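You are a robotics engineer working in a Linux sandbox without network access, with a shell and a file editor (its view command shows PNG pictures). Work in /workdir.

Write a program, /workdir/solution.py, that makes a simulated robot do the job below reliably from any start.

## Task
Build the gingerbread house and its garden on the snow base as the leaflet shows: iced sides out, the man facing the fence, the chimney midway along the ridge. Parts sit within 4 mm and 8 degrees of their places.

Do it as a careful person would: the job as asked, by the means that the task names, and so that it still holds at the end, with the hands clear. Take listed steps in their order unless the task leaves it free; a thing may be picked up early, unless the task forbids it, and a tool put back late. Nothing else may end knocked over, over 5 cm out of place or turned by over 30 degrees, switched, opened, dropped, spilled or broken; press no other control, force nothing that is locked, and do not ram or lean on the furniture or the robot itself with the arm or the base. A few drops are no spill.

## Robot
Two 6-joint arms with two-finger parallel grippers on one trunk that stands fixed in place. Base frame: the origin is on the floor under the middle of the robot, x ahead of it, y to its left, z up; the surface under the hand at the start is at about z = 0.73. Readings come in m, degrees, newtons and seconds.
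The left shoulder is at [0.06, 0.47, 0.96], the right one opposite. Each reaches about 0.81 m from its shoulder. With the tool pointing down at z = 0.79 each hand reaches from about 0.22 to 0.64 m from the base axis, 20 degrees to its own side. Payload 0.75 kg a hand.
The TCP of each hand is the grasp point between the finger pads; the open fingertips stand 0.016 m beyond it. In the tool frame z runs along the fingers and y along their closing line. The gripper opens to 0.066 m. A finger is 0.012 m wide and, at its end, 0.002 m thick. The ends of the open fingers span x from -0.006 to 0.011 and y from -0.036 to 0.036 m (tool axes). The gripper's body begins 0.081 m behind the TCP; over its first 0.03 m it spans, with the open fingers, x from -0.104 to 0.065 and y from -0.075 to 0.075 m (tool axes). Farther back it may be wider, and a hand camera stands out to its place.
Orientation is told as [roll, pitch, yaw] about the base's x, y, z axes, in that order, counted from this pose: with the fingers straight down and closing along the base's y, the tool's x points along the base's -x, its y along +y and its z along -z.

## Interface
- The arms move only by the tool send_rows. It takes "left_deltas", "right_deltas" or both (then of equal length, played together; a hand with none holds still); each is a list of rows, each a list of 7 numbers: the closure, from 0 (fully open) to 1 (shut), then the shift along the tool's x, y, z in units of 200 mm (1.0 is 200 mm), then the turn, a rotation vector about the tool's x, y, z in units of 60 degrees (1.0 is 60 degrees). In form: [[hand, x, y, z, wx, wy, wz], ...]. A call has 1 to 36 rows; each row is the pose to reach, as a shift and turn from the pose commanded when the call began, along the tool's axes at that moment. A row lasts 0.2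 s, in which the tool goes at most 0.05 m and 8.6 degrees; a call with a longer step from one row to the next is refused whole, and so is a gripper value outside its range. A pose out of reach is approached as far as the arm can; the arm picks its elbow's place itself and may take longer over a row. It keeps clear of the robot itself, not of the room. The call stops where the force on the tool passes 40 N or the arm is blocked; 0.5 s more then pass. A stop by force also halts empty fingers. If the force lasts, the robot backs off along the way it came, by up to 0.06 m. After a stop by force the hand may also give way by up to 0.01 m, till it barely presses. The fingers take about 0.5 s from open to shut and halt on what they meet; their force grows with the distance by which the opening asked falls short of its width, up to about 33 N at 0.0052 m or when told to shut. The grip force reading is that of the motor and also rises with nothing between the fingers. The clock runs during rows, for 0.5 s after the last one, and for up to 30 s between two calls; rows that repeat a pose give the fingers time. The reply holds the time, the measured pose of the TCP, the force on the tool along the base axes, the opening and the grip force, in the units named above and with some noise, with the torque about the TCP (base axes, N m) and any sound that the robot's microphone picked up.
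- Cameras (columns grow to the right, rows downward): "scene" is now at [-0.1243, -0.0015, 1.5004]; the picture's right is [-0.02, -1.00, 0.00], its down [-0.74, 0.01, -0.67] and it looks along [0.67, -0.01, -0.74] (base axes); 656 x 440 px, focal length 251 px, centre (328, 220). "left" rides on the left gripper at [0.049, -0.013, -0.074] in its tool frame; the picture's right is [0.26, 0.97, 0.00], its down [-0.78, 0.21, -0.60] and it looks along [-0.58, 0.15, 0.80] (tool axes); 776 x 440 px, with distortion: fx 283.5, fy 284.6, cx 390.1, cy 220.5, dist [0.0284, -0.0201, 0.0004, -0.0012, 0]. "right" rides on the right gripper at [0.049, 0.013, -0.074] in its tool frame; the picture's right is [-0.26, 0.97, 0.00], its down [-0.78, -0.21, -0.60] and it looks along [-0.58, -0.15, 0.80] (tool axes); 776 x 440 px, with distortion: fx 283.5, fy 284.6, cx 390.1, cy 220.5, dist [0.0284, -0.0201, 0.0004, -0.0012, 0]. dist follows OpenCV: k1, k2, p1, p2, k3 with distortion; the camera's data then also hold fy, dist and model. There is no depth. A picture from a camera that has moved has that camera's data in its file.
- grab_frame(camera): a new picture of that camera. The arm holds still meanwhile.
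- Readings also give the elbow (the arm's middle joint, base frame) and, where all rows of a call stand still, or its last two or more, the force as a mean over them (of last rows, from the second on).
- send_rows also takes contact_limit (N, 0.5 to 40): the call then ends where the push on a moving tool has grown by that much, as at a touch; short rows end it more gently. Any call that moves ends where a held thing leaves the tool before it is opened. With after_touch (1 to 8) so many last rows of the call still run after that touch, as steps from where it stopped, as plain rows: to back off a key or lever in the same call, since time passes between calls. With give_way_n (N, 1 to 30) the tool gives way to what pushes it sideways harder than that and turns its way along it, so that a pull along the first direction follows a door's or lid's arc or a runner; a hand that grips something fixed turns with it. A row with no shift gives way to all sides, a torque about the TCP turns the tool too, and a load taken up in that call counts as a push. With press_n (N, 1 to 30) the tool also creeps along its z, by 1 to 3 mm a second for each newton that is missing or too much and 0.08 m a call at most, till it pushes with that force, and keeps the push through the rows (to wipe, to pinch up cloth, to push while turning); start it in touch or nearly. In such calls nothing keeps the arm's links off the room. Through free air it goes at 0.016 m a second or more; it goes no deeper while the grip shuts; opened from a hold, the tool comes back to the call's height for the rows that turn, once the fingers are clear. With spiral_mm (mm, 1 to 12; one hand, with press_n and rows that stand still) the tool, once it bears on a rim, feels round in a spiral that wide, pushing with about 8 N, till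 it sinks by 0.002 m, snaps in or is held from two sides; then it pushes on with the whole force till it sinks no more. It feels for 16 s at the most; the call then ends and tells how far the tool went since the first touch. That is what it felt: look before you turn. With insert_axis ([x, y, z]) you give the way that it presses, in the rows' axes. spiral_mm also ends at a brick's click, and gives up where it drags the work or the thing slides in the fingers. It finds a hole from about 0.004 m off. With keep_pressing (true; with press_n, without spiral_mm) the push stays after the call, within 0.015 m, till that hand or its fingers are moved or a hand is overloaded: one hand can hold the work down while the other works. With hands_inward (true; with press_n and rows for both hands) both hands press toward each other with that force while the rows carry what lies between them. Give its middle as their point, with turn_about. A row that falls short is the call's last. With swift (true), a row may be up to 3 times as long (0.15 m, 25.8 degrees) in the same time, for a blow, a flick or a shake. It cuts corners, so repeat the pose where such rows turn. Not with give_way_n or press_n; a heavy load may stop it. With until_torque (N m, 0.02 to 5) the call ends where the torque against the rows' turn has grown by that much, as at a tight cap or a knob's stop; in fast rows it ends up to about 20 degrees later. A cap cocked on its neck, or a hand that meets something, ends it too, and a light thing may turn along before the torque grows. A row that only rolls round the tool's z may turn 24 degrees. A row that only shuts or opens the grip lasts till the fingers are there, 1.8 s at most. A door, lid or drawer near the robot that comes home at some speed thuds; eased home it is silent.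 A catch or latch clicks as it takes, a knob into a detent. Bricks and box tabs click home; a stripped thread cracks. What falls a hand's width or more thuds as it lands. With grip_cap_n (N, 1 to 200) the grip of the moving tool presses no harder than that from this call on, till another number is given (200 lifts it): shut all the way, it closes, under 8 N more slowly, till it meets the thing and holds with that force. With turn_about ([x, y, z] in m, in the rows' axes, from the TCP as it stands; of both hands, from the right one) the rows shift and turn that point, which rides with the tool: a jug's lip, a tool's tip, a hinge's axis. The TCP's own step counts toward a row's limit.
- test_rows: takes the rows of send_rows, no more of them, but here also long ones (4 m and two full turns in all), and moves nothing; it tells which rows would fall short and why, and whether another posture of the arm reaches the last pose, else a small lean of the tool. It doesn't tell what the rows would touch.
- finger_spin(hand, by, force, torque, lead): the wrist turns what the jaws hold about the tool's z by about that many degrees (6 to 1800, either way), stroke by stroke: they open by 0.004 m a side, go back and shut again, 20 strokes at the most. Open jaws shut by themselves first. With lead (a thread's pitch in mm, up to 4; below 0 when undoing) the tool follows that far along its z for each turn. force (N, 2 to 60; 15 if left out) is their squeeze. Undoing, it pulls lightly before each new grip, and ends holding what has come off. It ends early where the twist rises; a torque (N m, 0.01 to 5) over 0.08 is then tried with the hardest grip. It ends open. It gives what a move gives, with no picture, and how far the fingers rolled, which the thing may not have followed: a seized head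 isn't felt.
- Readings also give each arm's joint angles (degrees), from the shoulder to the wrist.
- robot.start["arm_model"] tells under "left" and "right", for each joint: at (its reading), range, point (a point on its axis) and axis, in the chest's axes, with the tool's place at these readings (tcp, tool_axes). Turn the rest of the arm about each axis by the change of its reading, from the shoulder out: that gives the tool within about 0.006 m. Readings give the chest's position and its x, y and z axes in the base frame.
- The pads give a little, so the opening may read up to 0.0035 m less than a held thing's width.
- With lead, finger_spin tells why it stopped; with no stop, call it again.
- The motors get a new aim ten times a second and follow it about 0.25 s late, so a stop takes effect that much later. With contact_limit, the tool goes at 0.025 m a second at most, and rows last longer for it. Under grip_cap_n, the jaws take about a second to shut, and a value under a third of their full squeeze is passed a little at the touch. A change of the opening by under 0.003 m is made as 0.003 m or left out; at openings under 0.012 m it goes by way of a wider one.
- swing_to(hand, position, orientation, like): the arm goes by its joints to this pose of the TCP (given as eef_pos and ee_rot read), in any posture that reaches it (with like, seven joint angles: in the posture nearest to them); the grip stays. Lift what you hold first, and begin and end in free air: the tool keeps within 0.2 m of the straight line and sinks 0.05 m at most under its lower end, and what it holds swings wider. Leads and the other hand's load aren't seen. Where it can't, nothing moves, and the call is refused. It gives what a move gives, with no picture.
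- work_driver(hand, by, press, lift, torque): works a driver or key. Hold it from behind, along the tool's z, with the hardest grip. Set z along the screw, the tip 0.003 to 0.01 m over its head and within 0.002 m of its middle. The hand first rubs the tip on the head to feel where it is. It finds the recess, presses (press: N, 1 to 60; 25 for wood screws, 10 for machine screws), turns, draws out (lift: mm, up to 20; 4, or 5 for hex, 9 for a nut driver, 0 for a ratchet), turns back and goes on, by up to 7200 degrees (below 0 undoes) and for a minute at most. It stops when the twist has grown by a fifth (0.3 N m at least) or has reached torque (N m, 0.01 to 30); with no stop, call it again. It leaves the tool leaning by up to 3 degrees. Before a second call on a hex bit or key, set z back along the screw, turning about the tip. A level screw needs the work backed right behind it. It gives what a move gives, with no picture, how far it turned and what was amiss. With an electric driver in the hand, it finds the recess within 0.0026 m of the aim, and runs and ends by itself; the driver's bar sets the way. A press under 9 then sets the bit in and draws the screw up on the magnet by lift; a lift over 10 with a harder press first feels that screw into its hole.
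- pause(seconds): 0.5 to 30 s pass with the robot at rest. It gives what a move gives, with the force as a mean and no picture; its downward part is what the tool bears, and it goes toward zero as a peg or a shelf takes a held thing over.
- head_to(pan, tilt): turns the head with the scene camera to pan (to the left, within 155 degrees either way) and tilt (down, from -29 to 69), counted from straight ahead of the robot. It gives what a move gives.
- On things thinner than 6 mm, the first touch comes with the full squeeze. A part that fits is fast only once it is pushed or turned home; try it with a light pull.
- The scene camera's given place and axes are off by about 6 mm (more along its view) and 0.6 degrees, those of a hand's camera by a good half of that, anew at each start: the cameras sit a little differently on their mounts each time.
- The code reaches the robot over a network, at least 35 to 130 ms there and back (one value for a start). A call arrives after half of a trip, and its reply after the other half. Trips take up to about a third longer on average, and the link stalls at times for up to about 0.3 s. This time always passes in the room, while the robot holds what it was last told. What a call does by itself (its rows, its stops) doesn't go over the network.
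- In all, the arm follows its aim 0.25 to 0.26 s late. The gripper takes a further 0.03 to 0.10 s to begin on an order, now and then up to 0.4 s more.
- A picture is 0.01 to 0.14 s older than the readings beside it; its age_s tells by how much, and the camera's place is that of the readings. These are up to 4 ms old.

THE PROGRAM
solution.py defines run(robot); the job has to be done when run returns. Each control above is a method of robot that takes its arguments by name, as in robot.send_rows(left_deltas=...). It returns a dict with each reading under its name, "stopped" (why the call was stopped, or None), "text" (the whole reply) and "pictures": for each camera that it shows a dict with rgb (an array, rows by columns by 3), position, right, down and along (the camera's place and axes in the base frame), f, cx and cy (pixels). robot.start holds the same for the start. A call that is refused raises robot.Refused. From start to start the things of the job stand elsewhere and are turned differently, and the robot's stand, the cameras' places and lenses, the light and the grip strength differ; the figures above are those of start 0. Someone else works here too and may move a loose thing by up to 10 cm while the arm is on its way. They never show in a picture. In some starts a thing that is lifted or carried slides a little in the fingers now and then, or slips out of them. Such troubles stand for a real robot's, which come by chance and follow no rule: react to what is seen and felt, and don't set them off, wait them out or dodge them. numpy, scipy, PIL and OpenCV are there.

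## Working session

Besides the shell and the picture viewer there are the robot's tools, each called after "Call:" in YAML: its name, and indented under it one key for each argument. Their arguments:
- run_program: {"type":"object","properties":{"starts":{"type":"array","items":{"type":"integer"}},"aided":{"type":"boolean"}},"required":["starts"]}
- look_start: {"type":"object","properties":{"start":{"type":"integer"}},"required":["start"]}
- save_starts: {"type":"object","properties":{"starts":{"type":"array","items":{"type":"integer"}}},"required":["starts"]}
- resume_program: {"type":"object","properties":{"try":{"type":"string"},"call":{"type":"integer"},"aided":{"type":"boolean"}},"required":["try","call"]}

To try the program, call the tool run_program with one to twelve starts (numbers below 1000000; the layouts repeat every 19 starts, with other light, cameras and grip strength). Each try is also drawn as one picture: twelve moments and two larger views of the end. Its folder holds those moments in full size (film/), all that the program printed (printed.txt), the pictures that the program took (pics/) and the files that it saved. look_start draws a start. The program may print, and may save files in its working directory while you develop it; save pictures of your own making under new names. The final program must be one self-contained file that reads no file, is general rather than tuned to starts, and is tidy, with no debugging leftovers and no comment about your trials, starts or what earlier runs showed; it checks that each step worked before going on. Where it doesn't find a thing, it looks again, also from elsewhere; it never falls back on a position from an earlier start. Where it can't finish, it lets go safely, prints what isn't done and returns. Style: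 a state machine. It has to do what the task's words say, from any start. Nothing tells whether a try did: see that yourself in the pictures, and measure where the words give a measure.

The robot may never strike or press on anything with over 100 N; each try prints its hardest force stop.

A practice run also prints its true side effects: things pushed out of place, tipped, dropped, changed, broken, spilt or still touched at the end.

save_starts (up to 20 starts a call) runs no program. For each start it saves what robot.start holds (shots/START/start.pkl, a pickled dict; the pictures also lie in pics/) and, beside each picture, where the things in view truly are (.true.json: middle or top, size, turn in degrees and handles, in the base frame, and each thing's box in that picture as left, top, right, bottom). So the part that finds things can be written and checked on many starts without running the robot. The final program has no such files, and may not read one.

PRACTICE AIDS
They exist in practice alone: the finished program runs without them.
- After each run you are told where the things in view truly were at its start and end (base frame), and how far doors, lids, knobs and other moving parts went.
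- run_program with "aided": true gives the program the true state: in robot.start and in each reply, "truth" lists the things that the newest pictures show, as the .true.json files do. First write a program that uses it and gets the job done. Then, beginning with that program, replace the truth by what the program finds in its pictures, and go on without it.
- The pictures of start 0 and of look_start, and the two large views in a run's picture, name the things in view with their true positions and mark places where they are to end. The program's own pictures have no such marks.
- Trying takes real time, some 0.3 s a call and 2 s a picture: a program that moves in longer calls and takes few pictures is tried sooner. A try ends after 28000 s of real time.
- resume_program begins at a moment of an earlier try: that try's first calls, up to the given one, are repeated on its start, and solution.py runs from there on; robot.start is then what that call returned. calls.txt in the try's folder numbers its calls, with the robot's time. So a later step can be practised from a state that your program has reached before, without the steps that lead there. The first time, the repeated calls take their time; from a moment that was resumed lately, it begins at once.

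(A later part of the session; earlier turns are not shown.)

```bash
cd /workdir && wc -l src/*.py && cat src/h_builder.py
```

```text
   157 src/a_geometry.py
   318 src/b_shapes.py
   311 src/c_vision.py
    96 src/d_belief.py
   237 src/e_world.py
   203 src/f_motion.py
   571 src/g_planning.py
   513 src/h_builder.py
   193 src/z_dev.py
  2599 total
# ---------------------------------------------------------------- the state machine

PARKED = {name: shift(250, side * 520, 1050) @ pose(FINGERS_DOWN) for name, side in zip(HANDS, (1, -1))}
HEAD_POSES = ((0, 48), (12, 42), (-12, 54))
GRIP_FORCE = {"wall": 20, "front gable": 20, "back gable": 20, "roof": 20, "lollipop": 12}
LIGHT_GRIP_FORCE = 15
PAD_STIFFNESS = 5.0  # N/mm; fingers that are told to shut fully meet a thin part with their whole force


def shake(count, degrees):
    """A small circling of the wrist over some rows, which dies away at the end."""
    phase = np.arange(count) * 2 * np.pi / 4.5
    size = np.radians(degrees) * np.clip((count - 1 - np.arange(count)) / 2, 0, 1)
    return np.outer(size * np.cos(phase), np.eye(6)[3]) + np.outer(size * np.sin(phase), np.eye(6)[4])


def differ(a, b, distance, angle):
    return (np.array(gap(a, b)) > (distance, angle)).any()


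class Builder:
    """Each state is a method that does one step, checks it and returns the next state."""

    def __init__(self, robot):
        self.world, self.spots, self.attempts = World(), leaflet(), Counter()
        self.rig = Rig(robot, self.world)
        self.spot = self.part = self.hand = self.grasp = self.hold = self.variant = self.search = None
        self.passes = self.jams = 0

    def run(self, state):
        while state:
            try:
                state = state()
            except Blocked as trouble:
                print("blocked:", trouble)
                state = self.back_off
            except Dropped:
                state = self.note_drop
        for spot in self.spots:
            if not spot.done:
                print("not done:", spot.name)

    # ---- helpers

    def may(self, attempt, times):
        """Counts an attempt, and tells whether it is within its allowance."""
        self.attempts[attempt] += 1
        return self.attempts[attempt] <= times

    def travel(self, hand, goal, opening=None):
        """Takes a hand to a pose by a clear way; its fingers narrow at the start or widen at the end."""
        other = self.world.other(hand)
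        try:
            path = route(self.rig, hand, goal)
        except Blocked:
            if other.held or goal is PARKED[hand.name]:
                raise
            self.park(other)
            path = route(self.rig, hand, goal)
        widen = opening is not None and opening > hand.opening + 2
        if opening is not None and not widen:
            self.rig.set_opening(hand, opening)
        if differ(hand.tool.world(), goal, 1, 1):
            self.rig.play({hand: paced(hand.name, path, 22.0 if hand.held else 35.0)})
        if widen:
            self.rig.grip(hand, opening)

    def park(self, *hands):
        for hand in sorted(hands, key=lambda hand: -hand.tool.world()[2, 3]):
            if gap(hand.tool.world(), PARKED[hand.name])[0] > 60:
                self.travel(hand, PARKED[hand.name])

    def withdraw(self, hand, way):
        tool = shift(*way) @ hand.tool.world()
        self.rig.glide(hand, leaned(hand, tool, tool[:3, 3], elbow=26.0)[0], pace=6.0)

    def let_go(self, hand, opening):
        """Opens the fingers and draws them off the part."""
        hand.held = None
        self.rig.grip(hand, opening)
        self.withdraw(hand, -hand.tool.world()[:3, 2] * (hand.grasp.depth(self.part) + 15))

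    def study(self, hands, *things):
        """Takes pictures with the hands' cameras; returns the evidence for each of the things."""
        for hand in hands:
            self.rig.look(hand)
            if not hand.held and hand.opening > 60 and hand.calibrations < 3:
                hand.calibrations += self.world.calibrate(hand)
        return [self.world.observe(hands, thing, self.world.slacks(thing)) for thing in things]

    def study_seat(self):
        """Looks with both hands' cameras; returns the evidence for the base and for the part."""
        landmarks = [spot.part for spot in self.spots if spot.done and spot in (*self.spot.mates, *self.spot.close)]
        evidence = self.study(list(self.world.hands.values()), self.world.base, *landmarks, self.part)
        return evidence[0], evidence[-1]

    def peer(self, points, weights, earlier):
        """Looks at weighted points from a side that earlier cameras didn't; returns the hand that looked."""
        world = self.world
        for hand, tool in plan_look(world, points, weights, [camera[:3, 3] for camera in earlier])[:5]:
            with suppress(NoWay):
                self.travel(hand, tool, FULL_OPENING)
                self.study([hand], world.base, *world.racks.values(), world.mat)
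                return hand
        raise NoWay("no view of the place")

    def watch(self, tools, place):
        """Sends the idle hand to where it sees the part at a place, clear of the other's poses."""
        for vantage in plan_watch(self.world, self.hand, self.part, place, tools)[:6]:
            with suppress(NoWay):
                return self.travel(self.world.other(self.hand), vantage, FULL_OPENING)

    def obstacles(self, part):
        return Obstacles(scenery(self.world, [part] + [spot.part for spot in self.spot.close if spot.done]))

    def grip_tool(self, back=0.0):
        """The tool's pose for gripping the part, or so far back from it."""
        tool = taking(self.hand, self.part, self.grasp)[0] @ shift(z=-back)
        return leaned(self.hand, tool, tool[:3, 3], elbow=28.0)[0]

    def seat(self, back=0.0):
        """The part's pose so far back from where it is to be let go."""
        return self.world.base.world() @ shift(*self.spot.drift()) @ self.spot.short(self.variant, back)

    def seat_tool(self, back):
        tool = self.seat(back) @ inverse(self.part.local)
        return leaned(self.hand, tool, carry(self.seat(back), self.spot.lead), elbow=24.0)[0]

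    def short_of_seat(self):
        """How far the held part's lead is from its seat: along its way in, and across it."""
        miss = carry(inverse(self.seat()) @ self.part.world(), self.spot.lead) - self.spot.lead
        return -miss @ self.spot.way, np.linalg.norm(np.cross(miss, self.spot.way))

    def hold_changed(self):
        return differ(inverse(self.hold) @ shift(*TIP), inverse(self.part.local) @ shift(*TIP), 4, 8)

    def way_out(self):
        """The direction in which the part comes free."""
        seated = max(self.spot.error(self.part, self.world.base)) < 20
        return -self.part.world()[:3, :3] @ self.spot.way if seated else Z

    def onward(self):
        return self.steer if self.world.holder() else self.choose

    # ---- states: getting ready

    def survey(self):
        """Finds the mat, the racks and the base in the head's picture, from another angle if need be."""
        world = self.world
        if not self.may("survey", 8):
            return self.finish
        self.park(*world.hands.values())
        head = self.rig.look_around(*HEAD_POSES[(self.attempts["survey"] - 1) % len(HEAD_POSES)])
        world.observe([head], world.mat)
        for thing in (*world.racks.values(), world.base):
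            if not thing.located or world.observe([head], thing, world.slacks(thing)[:2]) < -2:
                guesses = [shift(x, y) @ thing.local for x, y in disc(0, 0, 75, 8)]
                guesses += [thing.local @ turn(Z, yaw) for yaw in range(0, 360, 20) if thing is world.base or not yaw]
                thing.located = world.hunt([head], thing, guesses, lying(45, 7)) > 5 or thing is not world.base
        if not world.base.located:
            return self.survey
        return self.steer if world.holder() else self.take_bearings

    def take_bearings(self):
        """Learns each arm's errors by looking at its rack and at the base."""
        world = self.world
        for hand, rack in zip(world.hands.values(), world.racks.values()):
            for thing, height, swivel in ((rack, 200, 0), (world.base, 150, 35), (world.base, 110, -35)):
                point = thing.world()[:3, 3] - 45 * unit((thing.centre() - SHOULDER[hand.name]) * (1, 1, 0))
                built = thing is world.base and any(spot.done for spot in self.spots)
                self.travel(hand, above(hand, point, height + 90 * built, swivel), FULL_OPENING)
                evidence, = self.study([hand], thing)
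            if evidence <= 0:
                world.base.located = False
                return self.survey
            self.park(hand)
        return self.choose

    def choose(self):
        """Takes up the leaflet's next step, with the part and the grasp that suit it best."""
        world = self.world
        spot = self.spot = next((spot for spot in self.spots if not spot.done and spot.tries < spot.most_tries
                                 and all(mate.done for mate in spot.mates)), None)
        if spot is None:
            return self.review if self.may("review", 2) else self.finish
        used = [other.part for other in self.spots if other.done]
        parts = [part for part in world.parts if part.name == spot.kind and part not in used]
        self.part = next((part for part in parts if not part.located and part.searches < 2), None)
        if self.part:
            return self.begin_search
        parts = [part for part in parts if part.located]
        if parts and differ(world.base.world(), stage(world, spot.hand), 22, 8) and self.may(("slide", spot.hand), 6):
            return self.slide_base
        spot.tries += 1
        self.passes = 0
        plans = [(*plan_pick(world, part, spot, self.obstacles(part)), part) for part in parts]
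        _, found, part = min(plans, key=lambda plan: plan[0] - 50 * (plan[2] is spot.part), default=(0, None, None))
        if found is None:
            return self.choose
        spot.part, self.part, (self.hand, self.grasp) = part, part, found
        return self.approach

    def slide_base(self):
        """Turns and shifts the base toward where the hand that builds next can reach all places."""
        world, rig = self.world, self.rig
        path, pins = plan_slide(world, stage(world, self.spot.hand), self.spots)
        self.park(*world.hands.values())
        for pin in pins:
            for height in (45, 16):
                self.travel(pin.hand, shift(z=height) @ pin.tool(world.base.world()), 0.0)
                if self.study([pin.hand], world.base)[0] <= 0:
                    return self.survey
            over = shift(z=10) @ pin.tool(world.base.world())
            rig.settle(pin.hand, over, TIP, (2, 1, 3))
            rig.glide(pin.hand, shift(z=-13) @ over, pace=4.0, free=False)
        path = [world.base.world() @ inverse(path[0]) @ base for base in path]
        goal = path[-1]
        for _ in range(2):
            rig.play({pin.hand: [pin.hand.solve(shift(z=-2.5) @ pin.tool(base)) for base in path] for pin in pins}, False)
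            world.base.settle(world.mat, inverse(world.mat.world()) @ goal, lying(8, 4))
            if self.study([pin.hand for pin in pins], world.base)[0] <= 0 or not differ(world.base.world(), goal, 8, 3):
                break
            onward = goal @ inverse(world.base.world()) @ path[-1]
            path = [blend(path[-1], onward, share) for share in (0.3, 0.6, 0.9)]
        rig.play({pin.hand: paced(pin.hand.name, rig.line(pin.hand, shift(z=35) @ pin.hand.tool.world()), 8.0)
                  for pin in pins})
        evidence, = self.study([pin.hand for pin in pins], world.base)
        self.park(*world.hands.values())
        return self.choose if evidence > 0 else self.survey

    # ---- states: finding a part

    def begin_search(self):
        """Takes hints from the head's picture of where a missing part may be."""
        world, part = self.world, self.part
        part.searches += 1
        self.park(*world.hands.values())
        head = self.rig.look_around()
        for thing in (world.mat, world.base):
            world.observe([head], thing)
        self.search = Search(world, part, world.clues(head))
        return self.scan

    def scan(self):
        """Looks over the likeliest part of the table for a patch of the missing part's colour."""
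        search = self.search
        if len(search.cameras) >= 5:
            return self.choose
        hand = self.peer(search.points, search.weights, search.cameras)
        return self.examine if search.take_in(self.world.clues(hand)) else self.scan

    def examine(self):
        """Looks at a patch from two more sides, and works out how the part lies there."""
        world, part, spot = self.world, self.part, self.spot
        clues, near = [self.search.clues], self.search.patches[-1]
        points = near + lifted(disc(0, 0, part.radius * 0.4, 8), 4)
        for _ in range(2):
            clues.append(world.clues(self.peer(points, np.ones(len(points)), [clue.camera for clue in clues])))
        part.located = world.identify(part, clues, near) > 8
        if not part.located:
            return self.scan
        if max(spot.error(part, world.base)) > 12:
            return self.choose
        part.settle(world.base, inverse(world.base.world()) @ part.world(), spread(2, 3), shift(*part.middle))
        spot.part = part
        return self.inspect

    # ---- states: taking a part

    def approach(self):
        """Looks at the part from some way off and from just over it."""
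        world, hand, part = self.world, self.hand, self.part
        giver, before = world.holder(), part.local
        for back, least in ((45, -3), (8, 0)):
            self.travel(hand, self.grip_tool(self.grasp.depth(part) + back), self.grasp.opening)
            things = [part] if giver else [part.parent, part]
            evidence = self.study([hand, giver] if giver else [hand], *things)
            if evidence[-1] <= least and not giver:
                if evidence[0] < -5 and self.may(("survey for", part), 1):
                    return self.survey
                part.located, part.searches = False, 0
                return self.choose
            if differ(before @ shift(*part.middle), part.local @ shift(*part.middle), 9, 15):
                return self.onward()
        return self.grip

    def grip(self):
        """Closes on the part, gets it clear and sees how it sits between the fingers."""
        hand, part, grasp, rig = self.hand, self.part, self.grasp, self.rig
        giver, tool, way_out = self.world.holder(), self.grip_tool(), self.way_out()
        rig.glide(hand, tool @ shift(z=-6), pace=8.0)
        if grasp.sink:
            rig.settle(hand, tool @ shift(z=-6), TIP, (2, 1, 3))
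            rig.glide(hand, shift(z=-grasp.sink) @ tool, pace=3.0, free=False)
        else:
            rig.glide(hand, tool, pace=4.0)
            rig.settle(hand, tool, TIP, (1.5, 1.2, 1.5), 2)
        hand.held, hand.grasp = giver and part, grasp
        force = GRIP_FORCE.get(part.name, LIGHT_GRIP_FORCE)
        with suppress(Blocked):
            rig.grip(hand, min(grasp.width, 6) - force / PAD_STIFFNESS, grip_cap_n=force)
        if not (hand.grips() and -7 < hand.opening - grasp.width < 5):
            self.let_go(hand, grasp.opening)
            return self.onward()
        planned = grasp.tool @ shift(*TIP)
        slip = to_twist(inverse(planned) @ inverse(part.world()) @ hand.tool.world() @ shift(*TIP))
        held = planned @ from_twist(slip * ((1, 0, 1, 1, 1, 1) if part.name == "lollipop" else (1, 0, 1, 0, 1, 0)))
        doubt = spread((1.2, 0.3, 1.2), (2, 2, 1) if grasp.final else 5)
        part.settle(hand.tool, shift(*TIP) @ inverse(held), doubt, held)
        hand.held = part
        if giver:
            self.let_go(giver, giver.grasp.opening)
        else:
            self.withdraw(hand, way_out * (40 if part.name == "lollipop" else max(32, self.spot.depth + 8)))
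        self.study([hand, giver] if giver else [hand], part)
        return self.steer

    def steer(self):
        """Decides whether the part can go to its place as it is held."""
        hand = self.hand = self.world.holder()
        self.hold, self.jams = self.part.local, 0
        if not self.may(("steer", self.spot, self.spot.tries), 10):
            return self.set_down
        if hand.grasp.final:
            hold = Grasp(inverse(self.hold), hand.grasp.width, 0.0)
            self.variant = placing(self.world, hand, self.spot, hold, self.obstacles(self.part))[1]
            if self.variant is not None:
                return self.bring
        return self.hand_over if self.passes < 6 else self.set_down

    def hand_over(self):
        """Holds the part out to the other hand, for a better grasp."""
        giver, taker = self.hand, self.world.other(self.hand)
        self.passes += 1
        found = plan_handover(self.world, giver, self.spot, self.obstacles(self.part))
        if found is None:
            return self.set_down
        self.park(taker)
        self.travel(giver, found[1] @ inverse(self.part.local))
        self.hand, self.grasp = taker, found[0]
        return self.approach

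    # ---- states: putting a part in its place

    def bring(self):
        """Makes sure that the base is still there, and carries the part to over its place."""
        if self.world.match(self.rig.look_around(), self.world.base, lying(3, 1)).evidence < -5:
            return self.survey
        self.travel(self.hand, self.seat_tool(self.spot.hover))
        return self.post

    def post(self):
        """Sends the idle hand to where it can watch the part go in, and checks how the part is held."""
        world, hand, part, spot = self.world, self.hand, self.part, self.spot
        tools = [self.seat_tool(back) for back in (spot.depth + 6, 0, spot.hover + 40)]
        tools.append(tools[1] @ shift(z=-hand.grasp.depth(part) - 20))
        self.watch(tools, self.seat(spot.depth + 6))
        base_seen, part_seen = self.study_seat()
        if base_seen <= 0:
            return self.survey
        if part_seen <= 0 or part.strayed:
            part_seen, part.strayed = world.rethink_hold(hand), False
        return self.align if part_seen > 0 and not self.hold_changed() else self.steer

    def align(self):
        """Lines the part up by eye, just short of where it engages."""
        hand, spot, rig = self.hand, self.spot, self.rig
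        if spot.hover > spot.depth + 25 and not self.jams:
            rig.glide(hand, self.seat_tool(spot.hover - 5), pace=5.0)
        rig.glide(hand, self.seat_tool(spot.depth + 6), pace=5.0)
        if self.study_seat()[1] <= 0 or self.hold_changed():
            self.withdraw(hand, self.way_out() * 12)
            return self.steer
        for back in (3, 2.5, 2):
            rig.glide(hand, self.seat_tool(spot.depth + back), pace=3.0)
            if self.short_of_seat()[1] < 2:
                break
        lead, mouth = carry(self.part.local, spot.lead), carry(self.seat(spot.depth), spot.lead)
        if spot.kind != "lollipop":
            rig.nudge(hand, lead, mouth, [self.seat()[:3, :3] @ spot.way])
            return self.insert
        rig.dip(hand, lead, mouth, 3.5)
        left, aside = self.short_of_seat()
        if left < spot.depth - 1.5 and aside < 4:
            return self.insert
        return self.align if self.may(("dip", spot, spot.tries), 8) else self.steer

    def insert(self):
        """Eases the part home in short pushes with a slight shake, and sees whether it is home."""
        hand, spot, rig = self.hand, self.spot, self.rig
        stalls, left = 0, self.short_of_seat()[0]
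        while left > 0.7 and stalls < 2:
            entering = left > spot.depth - 4 or stalls
            path = paced(hand.name, rig.line(hand, self.seat_tool(max(left - 8, -1.5))), 1.0 if entering else 2.5)
            path += path[-1:] * 6 * stalls
            rig.play({hand: path}, False, shake(len(path), (0.3 + 0.15 * (self.jams + stalls)) * bool(entering)))
            before, left = left, self.short_of_seat()[0]
            stalls = stalls + 1 if left > before - 3 else 0
        self.world.belief.loosen(self.world.base, lying(0.7, 0.3))
        if self.study_seat()[1] < -3:
            self.withdraw(hand, self.way_out() * (spot.depth + 6))
            return self.steer
        self.jams += 1
        left = self.short_of_seat()[0]
        engaged = left < spot.depth - 4
        if left < 2.5 or engaged and self.jams > 4:
            return self.balance if spot.kind == "lollipop" else self.release
        if self.jams > 4:
            self.withdraw(hand, self.way_out() * 15)
            return self.steer
        return self.insert if engaged and self.jams % 2 else self.align

    def balance(self):
        """Centres a lollipop's ball over its wide hole, so that it stands on its tip when it is let go."""
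        self.rig.nudge(self.hand, self.part.local[:3, 3], self.seat()[:3, 3], [Z])
        return self.release

    def release(self):
        """Opens the fingers as far as there is room, and draws them off the part."""
        hand, part, width = self.hand, self.part, self.hand.grasp.width
        obstacles = Obstacles(scenery(self.world, [part]))
        opening = next((width + more for more in (14, 11)
                        if obstacles.clearance(gripper(hand.tool.world(), width + more)) > 2), width + 7)
        doubt = spread((0.8, 0.8, 0.4), 6) if part.name == "lollipop" else spread(1.2, 2.5)
        part.settle(self.world.base, shift(*self.spot.drift()) @ self.variant, doubt, shift(*self.spot.lead))
        self.let_go(hand, opening)
        return self.inspect

    def inspect(self):
        """Checks that the part sits as the leaflet shows."""
        part, spot = self.part, self.spot
        part.located, part.searches = self.study_seat()[1] > 0, 0
        distance, angle = spot.error(part, self.world.base)
        spot.done = part.located and distance < 3.2 and angle < spot.slant
        if not spot.done and part.located and spot.kind == "roof" and distance < 12 and self.may((spot, spot.tries), 2):
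            return self.press
        return self.choose

    def press(self):
        """Presses a roof panel that stands proud down onto its pegs."""
        hand, rig = self.world.hands[self.spot.hand], self.rig
        point = carry(self.part.world(), (0, 58, 3))
        tool = above(hand, point, 0.0) @ shift(*-TIP)
        self.travel(hand, shift(z=30) @ tool, 0.0)
        self.study_seat()
        point, before = carry(self.part.world(), (0, 58, 3)), point
        rig.glide(hand, shift(*point - before + 4 * Z) @ tool, pace=6.0)
        goal = carry(self.world.base.world() @ self.spot.local, (0, 58, 3)) - 3 * Z
        path = paced(hand.name, rig.line(hand, shift(*goal - before) @ tool), 2.0)
        rig.play({hand: path + path[-1:] * 6}, False, shake(len(path) + 6, 0.4))
        self.withdraw(hand, 40 * Z)
        self.part.settle(self.world.base, self.spot.local, spread(1.5, 3), shift(*self.spot.lead))
        return self.inspect

    def review(self):
        """Looks the work over from three sides, and takes up again what has been disturbed."""
        world, cameras = self.world, []
        done = [spot for spot in self.spots if spot.done]
        evidence = np.zeros(len(done))
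        for _ in range(3 * bool(done)):
            points = np.array([spot.part.centre() + 12 * Z for spot in done])
            hand = self.peer(points, 1 / (1 + evidence.clip(0) / 10), cameras)
            cameras.append(hand.camera.world())
            evidence += [world.observe([hand], spot.part, world.slacks(spot.part)) for spot in done]
        for spot, seen in zip(done, evidence):
            distance, angle = spot.error(spot.part, world.base)
            if (seen < -8 or distance > 4 or angle > spot.slant + 1.5) and not any(spot in other.mates for other in done):
                spot.done, spot.part.located = False, seen > 0
        return self.finish if all(spot.done for spot in done) else self.choose

    # ---- states: mishaps and the end

    def note_drop(self):
        """Gives up a part that has left the fingers as missing, near where it fell."""
        self.world.lose(self.part)
        for hand in self.world.hands.values():
            hand.held = None
        self.withdraw(self.hand, 25 * Z)
        return self.choose

    def set_down(self):
        """Lowers the held part onto a free patch and lets go of it."""
        hand = self.world.holder()
        found = plan_set_down(self.world, hand)
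        if found is None:
            raise NoWay("no free patch to set the part down on")
        self.travel(hand, shift(z=30) @ found[0])
        self.rig.glide(hand, found[0], pace=4.0, free=False)
        self.world.lose(self.part)
        self.let_go(hand, hand.grasp.opening)
        return self.choose

    def back_off(self):
        """Draws both hands back from whatever stopped them."""
        if not self.may("mishap", 30):
            return self.finish if self.may("finish", 3) else None
        for hand in self.world.hands.values():
            with suppress(Blocked):
                self.withdraw(hand, 35 * (self.way_out() if hand.held else unit(Z - 2 * hand.tool.world()[:3, 2])))
        return self.onward()

    def finish(self):
        """Lets go of what is still held, and takes the hands clear."""
        if self.world.holder():
            self.set_down()
        self.park(*self.world.hands.values())


def run(robot):
    builder = Builder(robot)
    builder.run(builder.survey)
```

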